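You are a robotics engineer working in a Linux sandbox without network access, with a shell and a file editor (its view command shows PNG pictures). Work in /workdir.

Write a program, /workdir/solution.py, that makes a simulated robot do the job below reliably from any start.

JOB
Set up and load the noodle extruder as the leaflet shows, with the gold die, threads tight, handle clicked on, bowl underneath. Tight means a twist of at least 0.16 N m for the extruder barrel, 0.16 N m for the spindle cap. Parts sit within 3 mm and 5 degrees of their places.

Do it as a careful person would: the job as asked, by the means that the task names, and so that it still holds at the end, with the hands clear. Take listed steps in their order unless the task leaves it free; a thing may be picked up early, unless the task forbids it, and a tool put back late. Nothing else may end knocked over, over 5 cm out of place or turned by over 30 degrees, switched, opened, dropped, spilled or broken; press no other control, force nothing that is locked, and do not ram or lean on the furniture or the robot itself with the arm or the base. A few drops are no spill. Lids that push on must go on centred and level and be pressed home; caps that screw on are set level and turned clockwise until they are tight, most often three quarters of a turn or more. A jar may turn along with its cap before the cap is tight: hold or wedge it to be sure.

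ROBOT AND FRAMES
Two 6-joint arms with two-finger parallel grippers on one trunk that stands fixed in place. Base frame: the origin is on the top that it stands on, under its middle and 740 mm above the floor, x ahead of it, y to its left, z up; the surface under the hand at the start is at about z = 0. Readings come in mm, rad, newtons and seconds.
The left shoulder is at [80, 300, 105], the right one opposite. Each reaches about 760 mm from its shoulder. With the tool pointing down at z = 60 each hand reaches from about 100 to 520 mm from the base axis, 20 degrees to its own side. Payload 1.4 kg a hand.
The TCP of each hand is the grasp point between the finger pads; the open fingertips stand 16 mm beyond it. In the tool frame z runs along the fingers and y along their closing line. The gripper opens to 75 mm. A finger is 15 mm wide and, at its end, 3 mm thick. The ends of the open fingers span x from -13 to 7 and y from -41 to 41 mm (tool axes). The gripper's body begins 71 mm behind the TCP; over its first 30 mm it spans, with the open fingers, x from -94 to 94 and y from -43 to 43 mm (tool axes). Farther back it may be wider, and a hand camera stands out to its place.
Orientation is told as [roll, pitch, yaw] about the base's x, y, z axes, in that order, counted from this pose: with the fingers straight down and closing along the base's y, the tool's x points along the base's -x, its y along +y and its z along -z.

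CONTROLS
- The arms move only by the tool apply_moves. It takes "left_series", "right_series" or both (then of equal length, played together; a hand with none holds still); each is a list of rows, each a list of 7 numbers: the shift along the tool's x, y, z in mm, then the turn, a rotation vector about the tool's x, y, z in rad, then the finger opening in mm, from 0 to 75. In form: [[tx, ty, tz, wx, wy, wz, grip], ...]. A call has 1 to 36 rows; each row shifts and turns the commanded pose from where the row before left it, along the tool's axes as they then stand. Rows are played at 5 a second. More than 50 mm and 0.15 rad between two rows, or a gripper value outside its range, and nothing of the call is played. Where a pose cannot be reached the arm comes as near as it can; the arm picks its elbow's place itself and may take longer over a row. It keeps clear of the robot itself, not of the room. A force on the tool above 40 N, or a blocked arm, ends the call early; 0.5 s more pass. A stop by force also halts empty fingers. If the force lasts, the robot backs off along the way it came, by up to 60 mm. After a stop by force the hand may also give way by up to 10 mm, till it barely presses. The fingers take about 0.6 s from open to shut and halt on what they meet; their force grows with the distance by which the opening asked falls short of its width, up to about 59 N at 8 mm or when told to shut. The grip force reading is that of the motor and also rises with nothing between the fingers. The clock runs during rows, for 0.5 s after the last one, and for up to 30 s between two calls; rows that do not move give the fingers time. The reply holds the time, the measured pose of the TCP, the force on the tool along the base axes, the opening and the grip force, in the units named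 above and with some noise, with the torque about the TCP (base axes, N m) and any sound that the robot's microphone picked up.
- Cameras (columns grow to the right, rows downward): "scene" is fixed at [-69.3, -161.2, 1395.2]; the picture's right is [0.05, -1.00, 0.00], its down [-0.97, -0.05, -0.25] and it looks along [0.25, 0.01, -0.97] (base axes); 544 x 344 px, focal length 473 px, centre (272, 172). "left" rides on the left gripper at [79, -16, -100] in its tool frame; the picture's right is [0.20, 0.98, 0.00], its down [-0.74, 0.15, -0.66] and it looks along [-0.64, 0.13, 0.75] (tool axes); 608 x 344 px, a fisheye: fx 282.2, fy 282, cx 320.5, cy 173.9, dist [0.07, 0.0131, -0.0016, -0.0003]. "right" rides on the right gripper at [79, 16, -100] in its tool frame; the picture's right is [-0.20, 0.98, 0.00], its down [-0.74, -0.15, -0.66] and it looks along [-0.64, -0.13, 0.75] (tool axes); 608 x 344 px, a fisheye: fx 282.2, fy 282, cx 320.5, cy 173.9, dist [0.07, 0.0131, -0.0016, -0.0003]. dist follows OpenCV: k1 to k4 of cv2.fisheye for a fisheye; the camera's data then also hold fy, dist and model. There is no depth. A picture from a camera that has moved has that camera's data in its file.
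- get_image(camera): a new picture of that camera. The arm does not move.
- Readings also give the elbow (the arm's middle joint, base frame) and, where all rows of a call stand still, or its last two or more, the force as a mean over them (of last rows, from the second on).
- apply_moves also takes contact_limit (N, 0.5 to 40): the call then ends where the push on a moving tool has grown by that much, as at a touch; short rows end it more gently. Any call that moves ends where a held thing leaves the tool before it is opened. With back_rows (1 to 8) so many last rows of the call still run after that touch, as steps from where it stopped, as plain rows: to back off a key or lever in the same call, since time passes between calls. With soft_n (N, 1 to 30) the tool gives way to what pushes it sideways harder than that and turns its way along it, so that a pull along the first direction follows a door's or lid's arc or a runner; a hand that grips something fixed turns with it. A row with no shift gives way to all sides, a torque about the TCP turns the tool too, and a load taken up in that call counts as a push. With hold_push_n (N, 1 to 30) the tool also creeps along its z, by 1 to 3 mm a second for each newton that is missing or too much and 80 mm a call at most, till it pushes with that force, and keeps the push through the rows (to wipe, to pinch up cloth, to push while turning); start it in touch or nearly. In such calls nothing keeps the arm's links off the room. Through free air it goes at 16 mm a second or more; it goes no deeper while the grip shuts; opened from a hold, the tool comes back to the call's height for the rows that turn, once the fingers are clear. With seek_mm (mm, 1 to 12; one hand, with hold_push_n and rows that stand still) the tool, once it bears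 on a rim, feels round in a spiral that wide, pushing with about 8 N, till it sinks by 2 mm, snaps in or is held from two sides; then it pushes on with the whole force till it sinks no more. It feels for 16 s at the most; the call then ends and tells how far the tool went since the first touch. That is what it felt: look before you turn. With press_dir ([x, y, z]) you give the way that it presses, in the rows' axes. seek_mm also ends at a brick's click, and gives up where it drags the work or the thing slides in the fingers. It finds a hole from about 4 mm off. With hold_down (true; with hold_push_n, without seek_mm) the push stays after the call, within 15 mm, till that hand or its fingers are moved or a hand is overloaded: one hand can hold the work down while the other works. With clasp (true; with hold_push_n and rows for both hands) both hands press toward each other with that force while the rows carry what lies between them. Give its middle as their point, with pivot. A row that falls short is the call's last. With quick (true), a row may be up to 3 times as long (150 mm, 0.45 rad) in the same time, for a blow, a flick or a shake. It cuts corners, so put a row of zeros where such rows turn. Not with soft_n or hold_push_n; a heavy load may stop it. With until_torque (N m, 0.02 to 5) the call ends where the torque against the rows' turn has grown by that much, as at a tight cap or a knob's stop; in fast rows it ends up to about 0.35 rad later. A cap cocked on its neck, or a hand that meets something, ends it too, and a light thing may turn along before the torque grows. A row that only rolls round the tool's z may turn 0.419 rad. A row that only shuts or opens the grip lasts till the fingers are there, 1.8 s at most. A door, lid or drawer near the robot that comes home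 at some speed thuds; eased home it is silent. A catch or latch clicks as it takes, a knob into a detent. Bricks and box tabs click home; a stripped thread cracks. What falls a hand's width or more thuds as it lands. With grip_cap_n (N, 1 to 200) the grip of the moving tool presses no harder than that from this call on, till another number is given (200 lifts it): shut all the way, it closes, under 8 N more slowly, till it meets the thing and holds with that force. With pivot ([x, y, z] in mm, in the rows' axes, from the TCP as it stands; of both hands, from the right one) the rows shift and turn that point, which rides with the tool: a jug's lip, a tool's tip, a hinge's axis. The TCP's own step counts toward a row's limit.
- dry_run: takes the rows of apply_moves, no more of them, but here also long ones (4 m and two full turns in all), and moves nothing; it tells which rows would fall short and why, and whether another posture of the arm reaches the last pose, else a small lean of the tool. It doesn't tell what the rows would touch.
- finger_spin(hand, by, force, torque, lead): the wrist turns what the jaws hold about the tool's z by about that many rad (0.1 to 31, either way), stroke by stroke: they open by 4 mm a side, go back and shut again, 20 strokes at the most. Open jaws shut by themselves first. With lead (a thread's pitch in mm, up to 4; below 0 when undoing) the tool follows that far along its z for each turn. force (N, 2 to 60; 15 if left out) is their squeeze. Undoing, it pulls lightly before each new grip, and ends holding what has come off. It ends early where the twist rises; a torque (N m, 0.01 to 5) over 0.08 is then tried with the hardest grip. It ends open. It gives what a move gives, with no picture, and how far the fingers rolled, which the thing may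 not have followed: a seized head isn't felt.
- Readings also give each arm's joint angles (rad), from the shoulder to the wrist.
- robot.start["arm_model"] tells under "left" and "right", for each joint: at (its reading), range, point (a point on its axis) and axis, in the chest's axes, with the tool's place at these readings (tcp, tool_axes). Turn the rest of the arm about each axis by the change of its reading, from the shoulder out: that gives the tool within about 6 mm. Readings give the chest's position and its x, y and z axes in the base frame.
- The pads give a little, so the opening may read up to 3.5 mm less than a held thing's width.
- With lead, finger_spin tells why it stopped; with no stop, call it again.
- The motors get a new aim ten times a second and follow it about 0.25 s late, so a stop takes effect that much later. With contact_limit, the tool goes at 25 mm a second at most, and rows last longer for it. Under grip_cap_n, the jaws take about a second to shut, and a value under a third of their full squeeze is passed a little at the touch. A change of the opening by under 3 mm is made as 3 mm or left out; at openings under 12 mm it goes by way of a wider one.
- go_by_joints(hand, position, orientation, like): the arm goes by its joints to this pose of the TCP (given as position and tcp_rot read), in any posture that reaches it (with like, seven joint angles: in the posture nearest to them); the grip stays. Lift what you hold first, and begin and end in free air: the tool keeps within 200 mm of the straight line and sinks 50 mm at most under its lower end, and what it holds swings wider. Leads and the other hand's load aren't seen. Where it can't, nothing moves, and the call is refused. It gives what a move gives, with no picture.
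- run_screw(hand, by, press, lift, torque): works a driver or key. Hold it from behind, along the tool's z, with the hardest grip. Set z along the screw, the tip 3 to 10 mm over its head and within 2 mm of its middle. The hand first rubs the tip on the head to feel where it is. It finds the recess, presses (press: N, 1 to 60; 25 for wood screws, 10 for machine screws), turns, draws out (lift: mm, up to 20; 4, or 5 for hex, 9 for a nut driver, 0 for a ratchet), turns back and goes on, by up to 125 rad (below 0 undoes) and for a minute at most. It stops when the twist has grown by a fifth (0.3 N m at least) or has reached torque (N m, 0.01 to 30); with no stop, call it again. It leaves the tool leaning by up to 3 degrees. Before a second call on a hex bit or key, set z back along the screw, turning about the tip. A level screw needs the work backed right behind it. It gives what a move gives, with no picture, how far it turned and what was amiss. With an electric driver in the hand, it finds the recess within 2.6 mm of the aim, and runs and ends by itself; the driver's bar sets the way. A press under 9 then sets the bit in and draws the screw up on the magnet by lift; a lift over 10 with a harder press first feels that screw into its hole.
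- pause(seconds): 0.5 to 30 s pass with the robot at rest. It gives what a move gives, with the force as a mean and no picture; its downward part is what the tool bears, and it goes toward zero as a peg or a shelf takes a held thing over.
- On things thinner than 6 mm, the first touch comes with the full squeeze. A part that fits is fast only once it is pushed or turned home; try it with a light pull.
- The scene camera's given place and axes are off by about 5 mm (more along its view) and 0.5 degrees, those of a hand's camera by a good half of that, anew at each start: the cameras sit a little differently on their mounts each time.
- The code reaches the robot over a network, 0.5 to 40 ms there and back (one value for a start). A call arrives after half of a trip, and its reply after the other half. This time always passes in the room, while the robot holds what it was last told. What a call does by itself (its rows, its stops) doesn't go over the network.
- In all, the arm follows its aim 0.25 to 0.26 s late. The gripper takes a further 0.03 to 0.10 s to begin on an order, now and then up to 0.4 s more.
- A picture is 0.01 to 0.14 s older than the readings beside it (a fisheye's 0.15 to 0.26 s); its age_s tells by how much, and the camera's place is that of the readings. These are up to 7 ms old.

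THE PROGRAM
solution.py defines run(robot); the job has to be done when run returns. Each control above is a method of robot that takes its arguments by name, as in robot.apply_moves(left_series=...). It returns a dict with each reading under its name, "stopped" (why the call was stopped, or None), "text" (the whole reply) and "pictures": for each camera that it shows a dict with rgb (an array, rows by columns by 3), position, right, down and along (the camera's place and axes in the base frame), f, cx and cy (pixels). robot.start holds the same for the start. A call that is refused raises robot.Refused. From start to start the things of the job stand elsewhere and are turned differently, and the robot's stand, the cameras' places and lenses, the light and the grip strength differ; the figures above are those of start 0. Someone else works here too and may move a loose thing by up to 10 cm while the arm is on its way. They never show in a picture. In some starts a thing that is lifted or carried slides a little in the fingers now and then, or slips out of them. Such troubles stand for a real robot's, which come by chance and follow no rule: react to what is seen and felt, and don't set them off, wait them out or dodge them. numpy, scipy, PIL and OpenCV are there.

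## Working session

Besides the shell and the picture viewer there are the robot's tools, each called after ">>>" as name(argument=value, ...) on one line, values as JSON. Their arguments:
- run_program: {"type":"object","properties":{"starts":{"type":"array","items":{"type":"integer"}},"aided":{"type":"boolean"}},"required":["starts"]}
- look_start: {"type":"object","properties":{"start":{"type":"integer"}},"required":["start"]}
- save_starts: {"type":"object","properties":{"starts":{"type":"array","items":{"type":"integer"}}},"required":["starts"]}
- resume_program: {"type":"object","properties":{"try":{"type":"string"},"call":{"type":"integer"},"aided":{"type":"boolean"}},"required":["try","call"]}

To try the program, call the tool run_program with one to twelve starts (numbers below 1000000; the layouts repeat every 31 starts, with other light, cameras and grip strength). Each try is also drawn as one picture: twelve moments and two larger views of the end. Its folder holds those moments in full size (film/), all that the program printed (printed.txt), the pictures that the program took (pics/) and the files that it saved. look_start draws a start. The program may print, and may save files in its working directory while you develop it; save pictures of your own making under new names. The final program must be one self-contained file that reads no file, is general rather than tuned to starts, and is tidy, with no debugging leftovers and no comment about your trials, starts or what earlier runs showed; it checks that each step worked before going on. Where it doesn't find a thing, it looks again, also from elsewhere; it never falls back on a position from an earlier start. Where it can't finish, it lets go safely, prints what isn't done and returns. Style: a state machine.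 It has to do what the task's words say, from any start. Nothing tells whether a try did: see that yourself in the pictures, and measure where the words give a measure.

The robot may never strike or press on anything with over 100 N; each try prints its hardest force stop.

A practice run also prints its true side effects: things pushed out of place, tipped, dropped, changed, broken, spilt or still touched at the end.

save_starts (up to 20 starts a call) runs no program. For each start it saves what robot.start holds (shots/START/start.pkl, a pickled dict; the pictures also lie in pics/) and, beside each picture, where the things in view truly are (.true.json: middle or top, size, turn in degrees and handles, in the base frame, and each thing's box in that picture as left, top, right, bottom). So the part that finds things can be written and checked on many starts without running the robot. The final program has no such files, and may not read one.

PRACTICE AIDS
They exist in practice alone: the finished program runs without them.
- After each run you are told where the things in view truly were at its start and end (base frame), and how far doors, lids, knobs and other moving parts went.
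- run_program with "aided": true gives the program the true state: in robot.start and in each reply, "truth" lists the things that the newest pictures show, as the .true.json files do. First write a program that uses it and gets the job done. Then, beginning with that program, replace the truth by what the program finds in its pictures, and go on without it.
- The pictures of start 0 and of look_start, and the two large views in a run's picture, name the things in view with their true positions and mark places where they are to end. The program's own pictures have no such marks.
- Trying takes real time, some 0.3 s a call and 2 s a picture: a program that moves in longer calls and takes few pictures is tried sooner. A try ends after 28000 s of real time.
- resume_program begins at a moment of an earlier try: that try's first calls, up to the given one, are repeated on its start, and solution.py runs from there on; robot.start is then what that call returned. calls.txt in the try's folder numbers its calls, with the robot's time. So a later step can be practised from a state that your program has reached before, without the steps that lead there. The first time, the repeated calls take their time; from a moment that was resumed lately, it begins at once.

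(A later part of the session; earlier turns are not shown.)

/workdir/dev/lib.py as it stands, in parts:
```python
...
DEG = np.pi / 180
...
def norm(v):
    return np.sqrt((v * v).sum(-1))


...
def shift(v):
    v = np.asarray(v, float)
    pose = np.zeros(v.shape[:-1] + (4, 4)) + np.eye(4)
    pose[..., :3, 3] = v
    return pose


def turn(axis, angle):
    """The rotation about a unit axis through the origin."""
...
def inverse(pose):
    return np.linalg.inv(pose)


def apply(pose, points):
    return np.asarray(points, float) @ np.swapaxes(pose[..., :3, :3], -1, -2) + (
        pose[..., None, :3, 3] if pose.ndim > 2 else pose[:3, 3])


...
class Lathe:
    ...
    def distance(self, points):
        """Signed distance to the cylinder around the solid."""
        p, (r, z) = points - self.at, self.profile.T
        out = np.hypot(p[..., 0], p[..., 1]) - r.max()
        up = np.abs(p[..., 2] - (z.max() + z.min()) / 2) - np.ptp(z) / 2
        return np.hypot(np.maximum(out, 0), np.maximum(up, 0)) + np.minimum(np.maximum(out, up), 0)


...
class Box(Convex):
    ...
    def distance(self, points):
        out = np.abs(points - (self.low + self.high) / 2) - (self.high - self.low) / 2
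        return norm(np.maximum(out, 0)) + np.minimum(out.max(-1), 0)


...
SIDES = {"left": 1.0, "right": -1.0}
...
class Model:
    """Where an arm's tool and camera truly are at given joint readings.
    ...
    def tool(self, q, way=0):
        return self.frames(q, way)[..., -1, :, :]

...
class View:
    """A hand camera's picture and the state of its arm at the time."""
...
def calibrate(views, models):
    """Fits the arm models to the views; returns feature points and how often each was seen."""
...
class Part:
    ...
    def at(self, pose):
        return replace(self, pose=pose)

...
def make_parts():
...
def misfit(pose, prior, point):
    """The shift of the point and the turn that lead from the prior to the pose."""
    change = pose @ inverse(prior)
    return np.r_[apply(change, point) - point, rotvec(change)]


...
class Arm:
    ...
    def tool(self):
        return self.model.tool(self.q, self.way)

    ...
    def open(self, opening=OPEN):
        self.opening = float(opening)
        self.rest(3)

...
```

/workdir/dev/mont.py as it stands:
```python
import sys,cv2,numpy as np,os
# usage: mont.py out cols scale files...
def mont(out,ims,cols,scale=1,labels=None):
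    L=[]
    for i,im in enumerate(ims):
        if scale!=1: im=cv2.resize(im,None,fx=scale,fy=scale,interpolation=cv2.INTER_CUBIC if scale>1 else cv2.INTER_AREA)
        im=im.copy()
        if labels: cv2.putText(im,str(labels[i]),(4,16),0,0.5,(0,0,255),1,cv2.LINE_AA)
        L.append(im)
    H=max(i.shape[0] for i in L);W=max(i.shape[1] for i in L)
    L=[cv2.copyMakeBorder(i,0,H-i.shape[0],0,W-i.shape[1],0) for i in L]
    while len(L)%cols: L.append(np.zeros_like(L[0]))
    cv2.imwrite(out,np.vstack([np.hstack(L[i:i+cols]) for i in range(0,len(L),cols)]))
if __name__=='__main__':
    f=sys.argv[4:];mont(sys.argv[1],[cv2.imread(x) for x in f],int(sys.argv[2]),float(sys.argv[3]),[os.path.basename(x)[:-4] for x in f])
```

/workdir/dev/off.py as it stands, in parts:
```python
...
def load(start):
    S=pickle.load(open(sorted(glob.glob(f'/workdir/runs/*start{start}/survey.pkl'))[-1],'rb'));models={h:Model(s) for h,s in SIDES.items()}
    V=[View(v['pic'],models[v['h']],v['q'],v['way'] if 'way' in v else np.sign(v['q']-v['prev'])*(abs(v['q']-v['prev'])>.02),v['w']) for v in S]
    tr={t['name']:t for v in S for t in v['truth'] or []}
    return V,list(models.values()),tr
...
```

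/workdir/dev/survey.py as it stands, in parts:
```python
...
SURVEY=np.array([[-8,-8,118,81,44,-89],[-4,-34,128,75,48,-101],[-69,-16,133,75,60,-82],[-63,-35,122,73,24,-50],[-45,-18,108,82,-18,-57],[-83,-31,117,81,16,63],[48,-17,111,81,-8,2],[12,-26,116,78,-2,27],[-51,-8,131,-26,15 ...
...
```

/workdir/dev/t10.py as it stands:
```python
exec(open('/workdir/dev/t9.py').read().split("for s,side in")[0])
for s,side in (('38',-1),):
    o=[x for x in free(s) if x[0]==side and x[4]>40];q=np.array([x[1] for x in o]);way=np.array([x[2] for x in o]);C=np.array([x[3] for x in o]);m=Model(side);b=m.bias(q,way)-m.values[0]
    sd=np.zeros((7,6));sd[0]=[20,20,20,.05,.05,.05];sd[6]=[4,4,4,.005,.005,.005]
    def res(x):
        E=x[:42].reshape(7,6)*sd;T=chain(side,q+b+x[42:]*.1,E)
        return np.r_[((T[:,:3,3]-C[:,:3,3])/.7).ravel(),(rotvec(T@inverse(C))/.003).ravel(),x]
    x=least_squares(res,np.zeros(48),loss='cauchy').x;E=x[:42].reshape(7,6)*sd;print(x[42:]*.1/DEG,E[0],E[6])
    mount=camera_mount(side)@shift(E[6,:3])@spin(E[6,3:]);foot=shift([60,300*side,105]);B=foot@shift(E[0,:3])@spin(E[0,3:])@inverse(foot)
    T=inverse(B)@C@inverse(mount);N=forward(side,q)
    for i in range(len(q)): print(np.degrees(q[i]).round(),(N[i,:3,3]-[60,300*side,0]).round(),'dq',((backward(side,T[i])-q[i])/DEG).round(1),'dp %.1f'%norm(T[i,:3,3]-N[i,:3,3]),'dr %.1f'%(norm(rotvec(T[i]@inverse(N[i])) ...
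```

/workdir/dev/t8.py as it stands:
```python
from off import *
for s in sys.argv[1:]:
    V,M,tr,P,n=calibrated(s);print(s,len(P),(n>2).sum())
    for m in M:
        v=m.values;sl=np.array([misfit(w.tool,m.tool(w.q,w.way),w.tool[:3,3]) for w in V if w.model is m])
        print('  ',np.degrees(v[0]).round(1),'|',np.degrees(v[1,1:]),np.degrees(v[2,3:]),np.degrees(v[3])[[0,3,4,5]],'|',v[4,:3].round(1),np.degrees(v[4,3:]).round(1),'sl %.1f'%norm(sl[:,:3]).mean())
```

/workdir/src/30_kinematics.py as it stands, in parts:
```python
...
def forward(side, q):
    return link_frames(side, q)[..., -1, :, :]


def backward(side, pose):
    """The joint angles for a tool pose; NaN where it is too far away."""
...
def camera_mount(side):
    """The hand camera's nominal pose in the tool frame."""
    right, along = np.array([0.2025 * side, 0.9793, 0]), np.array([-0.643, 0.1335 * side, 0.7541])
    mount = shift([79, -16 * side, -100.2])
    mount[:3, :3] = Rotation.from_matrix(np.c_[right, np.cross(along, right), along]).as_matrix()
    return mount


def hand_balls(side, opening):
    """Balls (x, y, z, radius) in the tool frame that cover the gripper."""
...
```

>>> run_program(starts=[38,42,33,43,44,45], aided=true)

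```text
start 38: the program ran to its end; ended at 258 s after 114 calls; force stops 0; side effects: none; picture: runs/029_start38/film.png
truly, at the start (base frame, mm): noodle extruder stand middle [319.0, 9.0, 47.0], turned -75.0 degrees; round hole die middle [360.0, 202.0, 19.0], turned 135.0 degrees; buckwheat dough roll middle [311.0, -132.0, 39.0], turned 89.0 degrees; extruder piston middle [338.0, -215.0, 20.0], turned -93.0 degrees; blue noodle bowl middle [295.0, -397.0, 26.0], turned -90.0 degrees; extruder barrel middle [180.0, 331.0, 28.0], turned -89.0 degrees; spindle cap middle [447.0, 361.0, 21.0], turned -15.0 degrees; spindle handle middle [300.0, -301.0, 19.0], turned -90.0 degrees; extruder parts board middle [303.0, 330.0, 4.0], turned -73.0 degrees; dough board middle [300.0, -295.0, 4.0], turned -90.0 degrees; slotted die middle [255.0, 449.0, 19.0], turned -73.0 degrees; purple towel middle [641.0, -440.0, 23.0], its own corners [[645.0, -359.0, 3.0], [530.0, -457.0, 9.0], [741.0, -499.0, 3.0], [609.0, -366.0, 48.0]], 27% lying open; noodle extruder leaflet middle [559.0, 35.0, 133.0], turned -97.0 degrees
truly, at the end (base frame, mm): noodle extruder stand middle [319.0, 9.0, 47.0], turned -75.0 degrees; round hole die middle [360.0, 202.0, 19.0], turned 135.0 degrees; buckwheat dough roll middle [311.0, -132.0, 39.0], turned 89.0 degrees; extruder piston middle [338.0, -215.0, 20.0], turned -93.0 degrees; blue noodle bowl middle [295.0, -397.0, 26.0], turned -90.0 degrees; extruder barrel middle [180.0, 331.0, 28.0], turned -89.0 degrees; spindle cap middle [447.0, 361.0, 21.0], turned -15.0 degrees; spindle handle middle [300.0, -301.0, 19.0], turned -90.0 degrees; extruder parts board middle [303.0, 330.0, 4.0], turned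 -73.0 degrees; slotted die middle [255.0, 449.0, 19.0], turned -73.0 degrees; dough board middle [300.0, -295.0, 4.0], turned -90.0 degrees; purple towel middle [641.0, -440.0, 23.0], its own corners [[645.0, -359.0, 3.0], [530.0, -457.0, 9.0], [741.0, -499.0, 3.0], [609.0, -366.0, 48.0]], 27% lying open; noodle extruder leaflet middle [559.0, 35.0, 133.0], turned -97.0 degrees

start 42: the program ran to its end; ended at 254 s after 114 calls; force stops 0; side effects: none; picture: runs/029_start42/film.png
truly, at the start (base frame, mm): noodle extruder stand middle [207.0, 73.0, 47.0], turned -97.0 degrees; round hole die middle [186.0, 388.0, 17.0], turned 56.0 degrees; buckwheat dough roll middle [128.0, -131.0, 19.0], turned -92.0 degrees; extruder piston middle [293.0, -167.0, 20.0], turned 97.0 degrees; blue noodle bowl middle [245.0, -347.0, 26.0], turned -90.0 degrees; extruder barrel middle [313.0, 393.0, 36.0], turned -79.0 degrees; spindle cap middle [390.0, 114.0, 21.0], turned 120.0 degrees; spindle handle middle [250.0, -251.0, 19.0], turned -90.0 degrees; dough board middle [250.0, -245.0, 4.0], turned -90.0 degrees; extruder parts board middle [256.0, 370.0, 4.0], turned -97.0 degrees; purple towel middle [591.0, -390.0, 23.0], its own corners [[595.0, -309.0, 3.0], [480.0, -407.0, 9.0], [691.0, -449.0, 3.0], [559.0, -316.0, 48.0]], 27% lying open; slotted die middle [262.0, 498.0, 19.0], turned -97.0 degrees; noodle extruder leaflet middle [515.0, 35.0, 133.0], turned -103.0 degrees
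truly, at the end (base frame, mm): noodle extruder stand middle [146.0, 74.0, 47.0], turned -110.0 degrees; round hole die middle [186.0, 388.0, 17.0], turned 56.0 degrees; extruder piston middle [293.0, -167.0, 20.0], turned 97.0 degrees; blue noodle bowl middle [245.0, -347.0, 26.0], turned -90.0 degrees; extruder barrel middle [313.0, 393.0, 36.0], turned -79.0 degrees; spindle cap middle [390.0, 114.0, 21.0], turned 120.0 degrees; spindle handle middle [250.0, -251.0, 19.0], turned -90.0 degrees; extruder parts board middle [256.0, 370.0, 4.0], turned -97.0 degrees; slotted die middle [262.0, 498.0, 19.0], turned -97.0 degrees; dough board middle [250.0, -245.0, 4.0], turned -90.0 degrees; purple towel middle [591.0, -390.0, 23.0], its own corners [[595.0, -309.0, 3.0], [480.0, -407.0, 9.0], [691.0, -449.0, 3.0], [559.0, -316.0, 48.0]], 27% lying open; noodle extruder leaflet middle [515.0, 35.0, 133.0], turned -103.0 degrees

start 33: the program ran to its end; ended at 256 s after 114 calls; force stops 0; side effects: none; picture: runs/029_start33/film.png
truly, at the start (base frame, mm): noodle extruder stand middle [293.0, 13.0, 47.0], turned -86.0 degrees; round hole die middle [336.0, 371.0, 19.0], turned 93.0 degrees; buckwheat dough roll middle [255.0, -199.0, 39.0], turned 100.0 degrees; extruder piston middle [356.0, -120.0, 18.0], turned -76.0 degrees; blue noodle bowl middle [295.0, -397.0, 26.0], turned -90.0 degrees; extruder barrel middle [320.0, 172.0, 36.0], turned 74.0 degrees; spindle cap middle [389.0, 294.0, 29.0], turned 171.0 degrees; spindle handle middle [300.0, -301.0, 19.0], turned -90.0 degrees; dough board middle [300.0, -295.0, 4.0], turned -90.0 degrees; extruder parts board middle [296.0, 301.0, 4.0], turned -88.0 degrees;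 slotted die middle [281.0, 429.0, 19.0], turned -88.0 degrees; purple towel middle [641.0, -440.0, 23.0], its own corners [[645.0, -359.0, 3.0], [530.0, -457.0, 9.0], [741.0, -499.0, 3.0], [609.0, -366.0, 48.0]], 27% lying open; noodle extruder leaflet middle [530.0, -16.0, 133.0], turned -84.0 degrees
truly, at the end (base frame, mm): noodle extruder stand middle [293.0, 13.0, 47.0], turned -86.0 degrees; round hole die middle [336.0, 371.0, 19.0], turned 93.0 degrees; buckwheat dough roll middle [255.0, -199.0, 39.0], turned 100.0 degrees; extruder piston middle [356.0, -120.0, 18.0], turned -76.0 degrees; blue noodle bowl middle [295.0, -397.0, 26.0], turned -90.0 degrees; extruder barrel middle [320.0, 172.0, 36.0], turned 74.0 degrees; spindle cap middle [389.0, 294.0, 29.0], turned 171.0 degrees; spindle handle middle [300.0, -301.0, 19.0], turned -90.0 degrees; dough board middle [300.0, -295.0, 4.0], turned -90.0 degrees; slotted die middle [281.0, 429.0, 19.0], turned -88.0 degrees; extruder parts board middle [296.0, 301.0, 4.0], turned -88.0 degrees; purple towel middle [641.0, -440.0, 23.0], its own corners [[645.0, -359.0, 3.0], [530.0, -457.0, 9.0], [741.0, -499.0, 3.0], [609.0, -366.0, 48.0]], 27% lying open; noodle extruder leaflet middle [530.0, -16.0, 133.0], turned -84.0 degrees

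start 43: the program ran to its end; ended at 253 s after 114 calls; force stops 0; side effects: none; picture: runs/029_start43/film.png
truly, at the start (base frame, mm): noodle extruder stand middle [252.0, 29.0, 47.0], turned -94.0 degrees; round hole die middle [300.0, 204.0, 19.0], turned -18.0 degrees; buckwheat dough roll middle [355.0, -220.0, 39.0], turned 82.0 degrees; extruder piston middle [73.0, -112.0, 12.0], turned 137.0 degrees; blue noodle bowl middle [305.0, -381.0, 26.0], turned -88.0 degrees; extruder barrel middle [338.0, 373.0, 36.0], turned -5.0 degrees; spindle cap middle [450.0, 266.0, 21.0], turned 17.0 degrees; spindle handle middle [307.0, -285.0, 19.0], turned -88.0 degrees; extruder parts board middle [334.0, 326.0, 4.0], turned -92.0 degrees; dough board middle [306.0, -279.0, 4.0], turned -88.0 degrees; slotted die middle [328.0, 455.0, 19.0], turned -92.0 degrees; purple towel middle [641.0, -440.0, 23.0], its own corners [[645.0, -359.0, 3.0], [530.0, -457.0, 9.0], [741.0, -499.0, 3.0], [609.0, -366.0, 48.0]], 27% lying open; noodle extruder leaflet middle [583.0, -29.0, 133.0], turned -101.0 degrees
truly, at the end (base frame, mm): noodle extruder stand middle [252.0, 29.0, 47.0], turned -94.0 degrees; round hole die middle [300.0, 204.0, 19.0], turned -18.0 degrees; buckwheat dough roll middle [355.0, -220.0, 39.0], turned 82.0 degrees; extruder piston middle [73.0, -112.0, 12.0], turned 137.0 degrees; blue noodle bowl middle [305.0, -381.0, 26.0], turned -88.0 degrees; extruder barrel middle [338.0, 373.0, 36.0], turned -5.0 degrees; spindle cap middle [450.0, 266.0, 21.0], turned 17.0 degrees; spindle handle middle [307.0, -285.0, 19.0], turned -88.0 degrees; extruder parts board middle [334.0, 326.0, 4.0], turned -92.0 degrees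; slotted die middle [328.0, 455.0, 19.0], turned -92.0 degrees; dough board middle [306.0, -279.0, 4.0], turned -88.0 degrees; purple towel middle [641.0, -440.0, 23.0], its own corners [[645.0, -359.0, 3.0], [530.0, -457.0, 9.0], [741.0, -499.0, 3.0], [609.0, -366.0, 48.0]], 27% lying open

start 44: the program ran to its end; ended at 255 s after 114 calls; force stops 0; side effects: none; picture: runs/029_start44/film.png
truly, at the start (base frame, mm): noodle extruder stand middle [294.0, -93.0, 47.0], turned -77.0 degrees; round hole die middle [89.0, 128.0, 11.0], turned -21.0 degrees; buckwheat dough roll middle [355.0, -248.0, 39.0], turned 9.0 degrees; extruder piston middle [267.0, -258.0, 17.0], turned -118.0 degrees; blue noodle bowl middle [320.0, -491.0, 26.0], turned -94.0 degrees; extruder barrel middle [385.0, 110.0, 33.0], turned -30.0 degrees; spindle cap middle [292.0, 123.0, 29.0], turned -17.0 degrees; spindle handle middle [333.0, -396.0, 19.0], turned -94.0 degrees; slotted die middle [330.0, 338.0, 19.0], turned -96.0 degrees; extruder parts board middle [327.0, 210.0, 4.0], turned -96.0 degrees; dough board middle [333.0, -390.0, 4.0], turned -94.0 degrees; noodle extruder leaflet middle [585.0, -91.0, 133.0], turned -91.0 degrees; purple towel middle [641.0, -540.0, 23.0], its own corners [[645.0, -459.0, 3.0], [530.0, -557.0, 9.0], [741.0, -599.0, 3.0], [609.0, -466.0, 48.0]], 27% lying open
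truly, at the end (base frame, mm): noodle extruder stand middle [294.0, -93.0, 47.0], turned -77.0 degrees; round hole die middle [89.0, 128.0, 11.0], turned -21.0 degrees; buckwheat dough roll middle [355.0, -248.0, 39.0], turned 9.0 degrees; extruder piston middle [267.0, -258.0, 17.0], turned -118.0 degrees; blue noodle bowl middle [320.0, -491.0, 26.0], turned -94.0 degrees; extruder barrel middle [385.0, 110.0, 33.0], turned -30.0 degrees; spindle cap middle [292.0, 123.0, 29.0], turned -17.0 degrees; spindle handle middle [333.0, -396.0, 19.0], turned -94.0 degrees; slotted die middle [330.0, 338.0, 19.0], turned -96.0 degrees; dough board middle [333.0, -390.0, 4.0], turned -94.0 degrees; extruder parts board middle [327.0, 210.0, 4.0], turned -96.0 degrees; noodle extruder leaflet middle [585.0, -91.0, 133.0], turned -91.0 degrees; purple towel middle [641.0, -540.0, 23.0], its own corners [[645.0, -459.0, 3.0], [530.0, -557.0, 9.0], [741.0, -599.0, 3.0], [609.0, -466.0, 48.0]], 27% lying open

start 45: the program ran to its end; ended at 254 s after 114 calls; force stops 0; side effects: none; picture: runs/029_start45/film.png
truly, at the start (base frame, mm): noodle extruder stand middle [274.0, 45.0, 47.0], turned -97.0 degrees; round hole die middle [216.0, 301.0, 19.0], turned -102.0 degrees; buckwheat dough roll middle [301.0, -99.0, 39.0], turned -81.0 degrees; extruder piston middle [196.0, -122.0, 20.0], turned -173.0 degrees; blue noodle bowl middle [245.0, -347.0, 26.0], turned -90.0 degrees; extruder barrel middle [240.0, 205.0, 33.0], turned 13.0 degrees; spindle cap middle [170.0, 416.0, 24.0], turned -36.0 degrees; spindle handle middle [250.0, -251.0, 19.0], turned -90.0 degrees; dough board middle [250.0, -245.0, 4.0], turned -90.0 degrees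; extruder parts board middle [243.0, 360.0, 4.0], turned -102.0 degrees; purple towel middle [591.0, -390.0, 23.0], its own corners [[595.0, -309.0, 3.0], [480.0, -407.0, 9.0], [691.0, -449.0, 3.0], [559.0, -316.0, 48.0]], 27% lying open; slotted die middle [260.0, 487.0, 19.0], turned -102.0 degrees; noodle extruder leaflet middle [542.0, 45.0, 133.0], turned -78.0 degrees; noodle press thickness dial middle [798.0, 390.0, 150.0], turned to 0.0 degrees (shut 0.0, open 100.0)
truly, at the end (base frame, mm): noodle extruder stand middle [274.0, 45.0, 47.0], turned -97.0 degrees; round hole die middle [216.0, 301.0, 19.0], turned -102.0 degrees; buckwheat dough roll middle [301.0, -99.0, 39.0], turned -81.0 degrees; extruder piston middle [196.0, -122.0, 20.0], turned -173.0 degrees; blue noodle bowl middle [245.0, -347.0, 26.0], turned -90.0 degrees; extruder barrel middle [240.0, 205.0, 33.0], turned 13.0 degrees; spindle cap middle [170.0, 416.0, 24.0], turned -36.0 degrees; spindle handle middle [250.0, -251.0, 19.0], turned -90.0 degrees; extruder parts board middle [243.0, 360.0, 4.0], turned -102.0 degrees; slotted die middle [260.0, 487.0, 19.0], turned -102.0 degrees; dough board middle [250.0, -245.0, 4.0], turned -90.0 degrees; purple towel middle [591.0, -390.0, 23.0], its own corners [[595.0, -309.0, 3.0], [480.0, -407.0, 9.0], [691.0, -449.0, 3.0], [559.0, -316.0, 48.0]], 27% lying open; noodle extruder leaflet middle [542.0, 45.0, 133.0], turned -78.0 degrees
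truly, parts that move: noodle press thickness dial turns from 0 (shut) to 100 (open) degrees: 0 at the start, 0 to 0 on the way, 0 at the end
```

```bash
cd /workdir; python3 - <<'E'
import pickle,numpy as np
S=pickle.load(open('runs/029_start42/survey.pkl','rb'))
for i,s in enumerate(S):
    print(i,[(t['centre'],t['yaw']) for t in s['truth'] or [] if 'stand' in t['name']],np.round(s['read'][0]),end=' | ')
E
head -34 runs/029_start38/out.txt | cut -c1-110 | awk 'NR%3==0'; ls runs/029_start42
```

```text
0 [([207.0, 73.0, 47.0], -97.0)] [398. 296. 128.] | 1 [([207.0, 73.0, 47.0], -97.0)] [281. 418. 178.] | 2 [([207.0, 73.0, 47.0], -97.0)] [230. 440. 218.] | 3 [([207.0, 73.0, 47.0], -97.0)] [273. 209. 185.] | 4 [([207.0, 73.0, 47.0], -97.0)] [218. 206. 183.] | 5 [([207.0, 73.0, 47.0], -97.0)] [185. 152. 170.] | 6 [([207.0, 73.0, 47.0], -97.0)] [ 88. 140. 167.] | 7 [([146.0, 74.0, 47.0], -110.0)] [191. 408. 159.] | 8 [([146.0, 74.0, 47.0], -110.0)] [222. 308. 161.] | 9 [([146.0, 74.0, 47.0], -110.0)] [354. -56. 235.] | 10 [([146.0, 74.0, 47.0], -110.0)] [301.  96. 214.] | 11 [([146.0, 74.0, 47.0], -110.0)] [262. 161. 220.] | 12 [([146.0, 74.0, 47.0], -110.0)] [275. 358. 188.] | 13 [([146.0, 74.0, 47.0], -110.0)] [344. -17. 278.] | 14 [([146.0, 74.0, 47.0], -110.0)] [241.  50. 182.] | 15 [([146.0, 74.0, 47.0], -110.0)] [291. 410. 196.] | 16 [([146.0, 74.0, 47.0], -110.0)] [103. 461. 146.] | 17 [([146.0, 74.0, 47.0], -110.0)] [229. 388. 193.] | 18 [([207.0, 73.0, 47.0], -97.0)] [ 394. -296.  126.] | 19 [([146.0, 74.0, 47.0], -110.0)] [ 282. -418.  178.] | 20 [([146.0, 74.0, 47.0], -110.0)] [ 230. -440.  218.] | 21 [([146.0, 74.0, 47.0], -110.0)] [ 273. -209.  185.] | 22 [([146.0, 74.0, 47.0], -110.0)] [ 218. -207.  184.] | 23 [([146.0, 74.0, 47.0], -110.0)] [ 186. -152.  171.]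 | 24 [([146.0, 74.0, 47.0], -110.0)] [  87. -141.  166.] | 25 [([146.0, 74.0, 47.0], -110.0)] [ 190. -408.  158.] | 26 [([146.0, 74.0, 47.0], -110.0)] [ 222. -308.  162.] | 27 [([146.0, 74.0, 47.0], -110.0)] [354.  55. 236.] | 28 [([146.0, 74.0, 47.0], -110.0)] [301. -96. 215.] | 29 [([146.0, 74.0, 47.0], -110.0)] [ 263. -163.  218.] | 30 [([146.0, 74.0, 47.0], -110.0)] [ 274. -360.  188.] | 31 [([146.0, 74.0, 47.0], -110.0)] [346.  16. 277.] | 32 [([146.0, 74.0, 47.0], -110.0)] [241. -50. 183.] | 33 [([146.0, 74.0, 47.0], -110.0)] [ 290. -410.  195.] | 34 [([146.0, 74.0, 47.0], -110.0)] [ 101. -462.  145.] | 35 [([146.0, 74.0, 47.0], -110.0)] [ 229. -388.  193.] | left [ 0.02 -0.1  -0.19  0.52 -0.52  0.18] [0. 0. 0. 0. 0. 0.]
left [-0.02  0.12 -0.29  0.42 -0.   -0.38] [0. 0. 0. 0. 0. 0.]
left [ 0.01 -0.08 -0.42  0.5   0.2  -0.52] [0. 0. 0. 0. 0. 0.]
left [-0.21  0.51 -0.58  0.09 -0.41 -0.39] [0. 0. 0. 0. 0. 0.]
left [-0.23  0.33 -0.48  0.41  0.51  0.2 ] [0. 0. 0. 0. 0. 0.]
right [-0.32  0.32 -0.31 -0.21  0.27 -0.02] [0. 0. 0. 0. 0. 0.]
right [-0.38  0.11  0.21  0.11  0.1   0.42] [0. 0. 0. 0. 0. 0.]
right [ 0.27  0.33 -0.48  0.42 -0.22 -0.12] [0. 0. 0. 0. 0. 0.]
right [-0.12 -0.08 -0.29  0.51 -0.12  0.51] [0. 0. 0. 0. 0. 0.]
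right [-0.22 -0.7   0.73 -0.28  0.18 -0.09] [0. 0. 0. 0. 0. 0.]
right [-0.07  0.12 -0.39  0.32  0.41 -0.02] [ 0.   -0.11  0.    0.    0.    0.  ]
calls.txt
film
film.png
out.txt
pics
printed.txt
solution.py
survey.pkl
```

```bash
cd /workdir; python3 - <<'E'
import sys;sys.path.insert(0,'dev')
from off import *
from survey import SURVEY
st=make_parts()['stand'].at(shift([207,73,0])@turn(Z,-97*DEG)@shift([0,5,0]))
B=hand_balls(1,75)
for name,off in (('nominal',[0]*6),('calibrated',[-.5,.8,0,-4.6,1,6.7])):
    q=SURVEY[5]+(SURVEY[6]-SURVEY[5])*np.linspace(0,1,13)[:,None]+np.array(off)*DEG
    P=apply(forward(1,q),B[:,:3]);print(name,(st.distance(P)-B[:,3]).min(1).round(),(P[...,2]-B[:,3]).min(1).round())
E
```

```text
nominal [106.  93.  82.  71.  66.  69.  81. 101. 125. 152. 180. 208. 235.] [146. 146. 146. 145. 145. 145. 144. 144. 143. 142. 140. 139. 137.]
calibrated [103.  86.  72.  65.  68.  68.  79. 100. 128. 159. 191. 211. 230.] [145. 144. 144. 143. 143. 142. 141. 140. 139. 138. 137. 136. 134.]
```

View /workdir/runs/029_start42/film.png

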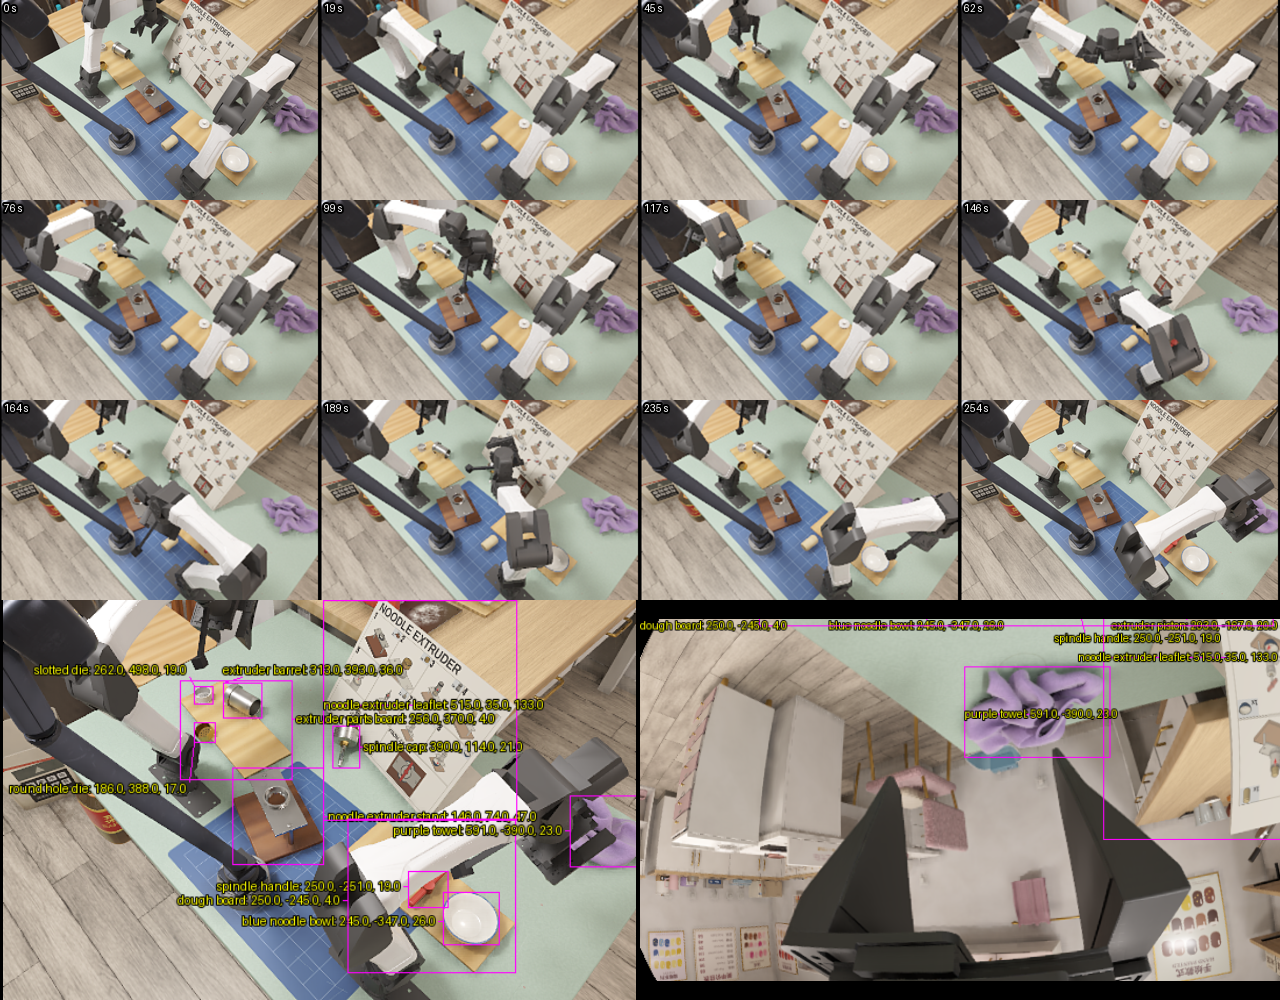

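```bash
cd /workdir; rm /tmp/cal2_*; python3 dev/t8.py 38 42 33 > /tmp/o1 & python3 dev/t8.py 43 44 45 > /tmp/o2; wait; cat /tmp/o1 /tmp/o2
cat > dev/t12.py <<'E'
from off import *
for s in (38,43):
    S=pickle.load(open(f'runs/029_start{s}/survey.pkl','rb'));models={h:Model(x) for h,x in SIDES.items()};V=[]
    for v in S:
        p=v['pic'];C=np.eye(4);C[:3,:3]=Rotation.from_matrix(np.c_[p['right'],p['down'],p['along']]).as_matrix();C[:3,3]=p['position'];m=models[v['h']]
        V.append(View(p,m,backward(m.side,C@inverse(camera_mount(m.side))),v['way'],v['w']))
    M=list(models.values());calibrate(V,M)
    for m in M:
        v=m.values;sl=np.array([misfit(w.tool,m.tool(w.q,w.way),w.tool[:3,3]) for w in V if w.model is m]);print(s,np.degrees(v[0]).round(1),'sl %.2f'%norm(sl[:,:3]).mean())
E
python3 dev/t12.py
```

```text
38 775 410
   [ 4.  -0.   1.1  2.9 -1.7 -1. ] | [0.05 0.06 0.22 0.22 0.  ] [0.15 0.24 0.  ] [-0.11  0.   -0.04 -0.06] | [-0.6 -0.5 -1.6] [ 0.  -0.3 -0.2] sl 0.6
   [ 3.7  0.2 -0.1 -5.5  0.   1. ] | [0.05 0.08 0.18 0.13 0.  ] [0.08 0.19 0.01] [-0.11 -0.01 -0.02 -0.05] | [1.5 0.  3.8] [-0.1 -0.  -0.1] sl 1.0
42 933 515
   [-0.7  0.5  0.3 -5.   1.1  6.7] | [0.03 0.05 0.18 0.02 0.  ] [0.14 0.03 0.01] [-0.12 -0.01 -0.04 -0.05] | [-1.2  1.7 -3.1] [-0.3 -0.2 -0.2] sl 1.0
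   [-0.9  0.1  0.4 -3.4  0.  -0.2] | [ 0.05  0.07  0.17  0.27 -0.  ] [ 0.1   0.28 -0.  ] [-0.11  0.   -0.02 -0.03] | [ 3.2 -0.9  2.1] [-0.1  0.  -0.1] sl 0.6
33 873 478
   [-2.7 -0.8  0.6 -8.1 -0.5  3.8] | [0.05 0.07 0.19 0.07 0.  ] [0.03 0.19 0.  ] [-0.11  0.01 -0.02 -0.05] | [0.9 1.8 0.9] [-0.2  0.3  0.2] sl 1.4
   [-3.2 -0.3  0.6 -0.7  0.5  1.2] | [0.04 0.06 0.2  0.14 0.  ] [0.15 0.13 0.01] [-0.12  0.   -0.06 -0.04] | [ 1.8 -0.9 -0.1] [-0.4  0.2  0. ] sl 0.7
43 931 437
   [0.2 0.4 0.1 0.5 0.2 2.1] | [ 0.05  0.04  0.23  0.26 -0.  ] [ 0.15  0.22 -0.  ] [-0.12 -0.01 -0.03 -0.02] | [1.1 1.4 1. ] [ 0.2 -0.2 -0.3] sl 0.6
   [ 0.4  0.5  0.1 -0.3 -0.4  1.4] | [0.04 0.05 0.19 0.18 0.  ] [0.16 0.14 0.01] [-0.12 -0.   -0.04 -0.05] | [1.5 3.4 0.9] [0.  0.3 0.2] sl 0.4
44 943 464
   [-1.3  0.6  0.1 -0.9  0.9 -0.7] | [0.04 0.05 0.21 0.18 0.  ] [0.12 0.15 0.01] [-0.12 -0.01 -0.05 -0.05] | [0.2 1.  0.3] [-0.   0.1  0. ] sl 0.3
   [-1.2  0.1  1.1  0.5  0.6  0.8] | [0.05 0.05 0.17 0.26 0.  ] [0.15 0.24 0.  ] [-0.09 -0.   -0.03 -0.04] | [ 0.  -1.5 -3.8] [0.1 0.1 0.1] sl 0.4
45 991 536
   [-0.5  0.8 -0.1  1.4 -0.5  1. ] | [0.05 0.05 0.25 0.24 0.  ] [0.18 0.21 0.  ] [-0.12  0.   -0.04 -0.05] | [ 0.6 -1.8 -0.4] [ 0.1 -0.  -0.1] sl 0.4
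   [-0.9  0.8  0.3  2.6  0.7  3.1] | [0.04 0.06 0.18 0.21 0.  ] [0.16 0.2  0.  ] [-0.12 -0.   -0.05 -0.06] | [-0.   1.6  2.4] [ 0.  0. -0.] sl 0.4
38 [ 4.1  0.   0.9  3.1 -1.7 -1. ] sl 0.53
38 [ 3.8  0.3 -0.  -5.5  0.1  1. ] sl 0.92
43 [0.1 0.4 0.1 0.5 0.1 2.1] sl 0.46
43 [ 0.3  0.5  0.2 -0.3 -0.5  1.4] sl 0.36
```

```bash
cd /workdir; rm /tmp/free*; sed -i "s/for s,side in (('38',-1),):/for s,side in (('33',1),('38',-1)):/" dev/t10.py; python3 dev/t10.py
```

```text
[-2.41 -0.59  0.61 -8.28 -0.48  3.94] [ 0.35  1.58  2.18 -0.   -0.   -0.01] [ 1.29  1.68  1.09 -0.    0.    0.  ]
[-0. 25. 74. 81. -0.  0.] [339.  -3. 124.] dq [-2.5 -0.9  1.4 -8.8 -0.6  3.9] dp 37.7 dr 8.4
[  -4.  -34.  128.   75.   48. -101.] [170. 141. 218.] dq [-2.9 -0.8 -0.  -7.6 -0.6  3.9] dp 25.5 dr 11.4
[-69. -16. 133.  76.  60. -82.] [212. -91. 185.] dq [-2.3 -0.6  0.2 -7.2  0.1  4.8] dp 18.1 dr 11.8
[-63. -35. 122.  73.  24. -50.] [158. -94. 184.] dq [-2.3 -0.9  0.5 -8.2 -1.   3.9] dp 32.6 dr 10.5
[-45. -18. 108.  82. -18. -57.] [ 125. -148.  171.] dq [-2.5 -0.6  0.5 -8.5 -0.9  4.3] dp 33.1 dr 7.6
[-83. -31. 117.  81.  16.  63.] [  28. -160.  166.] dq [-2.8 -0.8  0.2 -7.5 -1.1  4.6] dp 36.6 dr 9.5
[ 48. -17. 111.  81.  -8.   2.] [130. 108. 159.] dq [-2.5 -1.   0.5 -7.6  0.1  3.8] dp 30.5 dr 7.7
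[ 12. -26. 115.  79.  -2.  27.] [162.   8. 162.] dq [-2.5 -0.7  0.4 -8.1 -0.1  4. ] dp 34.0 dr 8.4
[-51.  -8. 131. -26.  15.  64.] [ 295. -356.  236.] dq [-2.1 -1.   0.9 -7.6 -0.5  3.9] dp 40.7 dr 9.8
[ -9. -21. 137.  18. -57.  99.] [ 241. -203.  215.] dq [-2.5 -0.6  0.7 -8.2 -0.2  3.8] dp 20.1 dr 5.5
[  8. -30. 133.  56. -58.  85.] [ 202. -137.  217.] dq [-2.6 -0.8  0.7 -8.9 -0.2  4.2] dp 15.4 dr 5.5
[ 61. -33. 137.  65. -52.  90.] [214.  59. 187.] dq [-2.6 -0.8  0.5 -9.  -0.8  5.3] dp 19.4 dr 5.4
[-35.  18.  58.  79. -19.  89.] [ 286. -316.  279.] dq [-2.4 -0.9  1.4 -8.4 -0.2  4. ] dp 32.4 dr 7.0
[-58.  -3.  95.  72.  21.  70.] [ 181. -249.  181.] dq [-2.3 -0.6  0.3 -7.7 -0.7  4.1] dp 38.8 dr 9.7
[ 44.  -6.  98.  79. -39. -43.] [231. 110. 195.] dq [-2.3 -0.7  0.7 -8.2 -0.5  3.9] dp 26.9 dr 5.8
[ 81. -29. 121.  78. -19. -69.] [ 42. 161. 144.] dq [-1.1 -0.7  1.  -7.8 -0.7  2.6] dp 27.5 dr 6.8
[ 34. -34. 115.  70. -14. -25.] [169.  87. 193.] dq [-2.7 -0.9  0.6 -8.3  0.4  4.1] dp 32.6 dr 8.0
[ 2.94  0.25 -0.02 -5.64  0.15  1.02] [ 0.06 -0.8   0.96 -0.   -0.    0.01] [ 1.35  0.26  3.58 -0.   -0.   -0.  ]
[ 0. 26. 72. 83.  0. -0.] [339.   3. 127.] dq [ 3.   0.2  0.3 -5.8  0.2  1.2] dp 30.2 dr 6.8
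[  8.  -8. 118.  81. -44.  89.] [ 222. -118.  178.] dq [ 2.8  0.3 -0.2 -5.9  0.5  0.8] dp 28.1 dr 6.2
[  4. -34. 128.  74. -48. 102.] [ 170. -141.  217.] dq [ 2.9  0.2 -0.  -5.7  0.6  1. ] dp 25.9 dr 6.1
[ 69. -16. 133.  76. -60.  82.] [212.  90. 186.] dq [ 2.9 -0.1  0.  -5.1 -0.3  0.4] dp 20.9 dr 5.8
[ 63. -35. 122.  73. -24.  50.] [159.  93. 184.] dq [ 3.3 -0.1  0.1 -5.7  0.3  0.9] dp 28.7 dr 6.8
[ 45. -18. 108.  82.  18.  57.] [124. 148. 170.] dq [ 2.7  0.2 -0.3 -5.1  0.5  1.3] dp 25.5 dr 6.9
[ 83. -31. 116.  81. -16. -63.] [ 27. 159. 167.] dq [ 3.3 -0.  -0.1 -5.1  0.4  0.7] dp 24.7 dr 6.5
[-48. -17. 111.  81.   8.  -2.] [ 131. -109.  160.] dq [ 2.8  0.3 -0.2 -5.6 -0.   1.5] dp 24.5 dr 7.0
[-12. -26. 116.  78.   2. -27.] [162.  -8. 162.] dq [ 2.9  0.1  0.1 -5.7 -0.1  1. ] dp 23.8 dr 6.8
[ 51.  -8. 131. -25. -15. -64.] [293. 355. 236.] dq [ 2.9  0.1  0.  -5.   0.1  1.2] dp 30.4 dr 5.6
[  9. -21. 137.  19.  57. -98.] [240. 203. 215.] dq [ 3.1  0.2  0.1 -5.7 -0.1  0.8] dp 16.7 dr 7.0
[ -8. -30. 133.  56.  58. -85.] [203. 137. 218.] dq [ 3.3  0.3 -0.  -5.8 -0.3  0.9] dp 11.1 dr 7.2
[-61. -33. 137.  65.  52. -90.] [214. -60. 188.] dq [ 3.2 -0.4  0.2 -6.   0.1  0.2] dp 10.9 dr 7.2
[ 35.  17.  59.  79.  19. -89.] [285. 315. 278.] dq [ 2.8  0.1  0.5 -5.8 -0.1  0.9] dp 25.5 dr 6.5
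[ 58.  -3.  95.  72. -21. -70.] [180. 249. 183.] dq [ 2.9  0.4 -0.3 -5.1  0.3  0.9] dp 28.8 dr 6.0
[-44.  -6.  98.  79.  39.  43.] [ 230. -110.  196.] dq [ 3.1  0.3 -0.1 -5.4 -0.1  1. ] dp 22.3 dr 7.0
[-81. -29. 121.  78.  19.  69.] [  42. -161.  145.] dq [ 2.9  0.1 -0.1 -5.3 -0.1  1. ] dp 24.5 dr 6.8
[-34. -34. 115.  69.  14.  25.] [170. -87. 193.] dq [ 3.4  0.2 -0.  -5.8 -0.4  0.6] dp 25.9 dr 6.9
```

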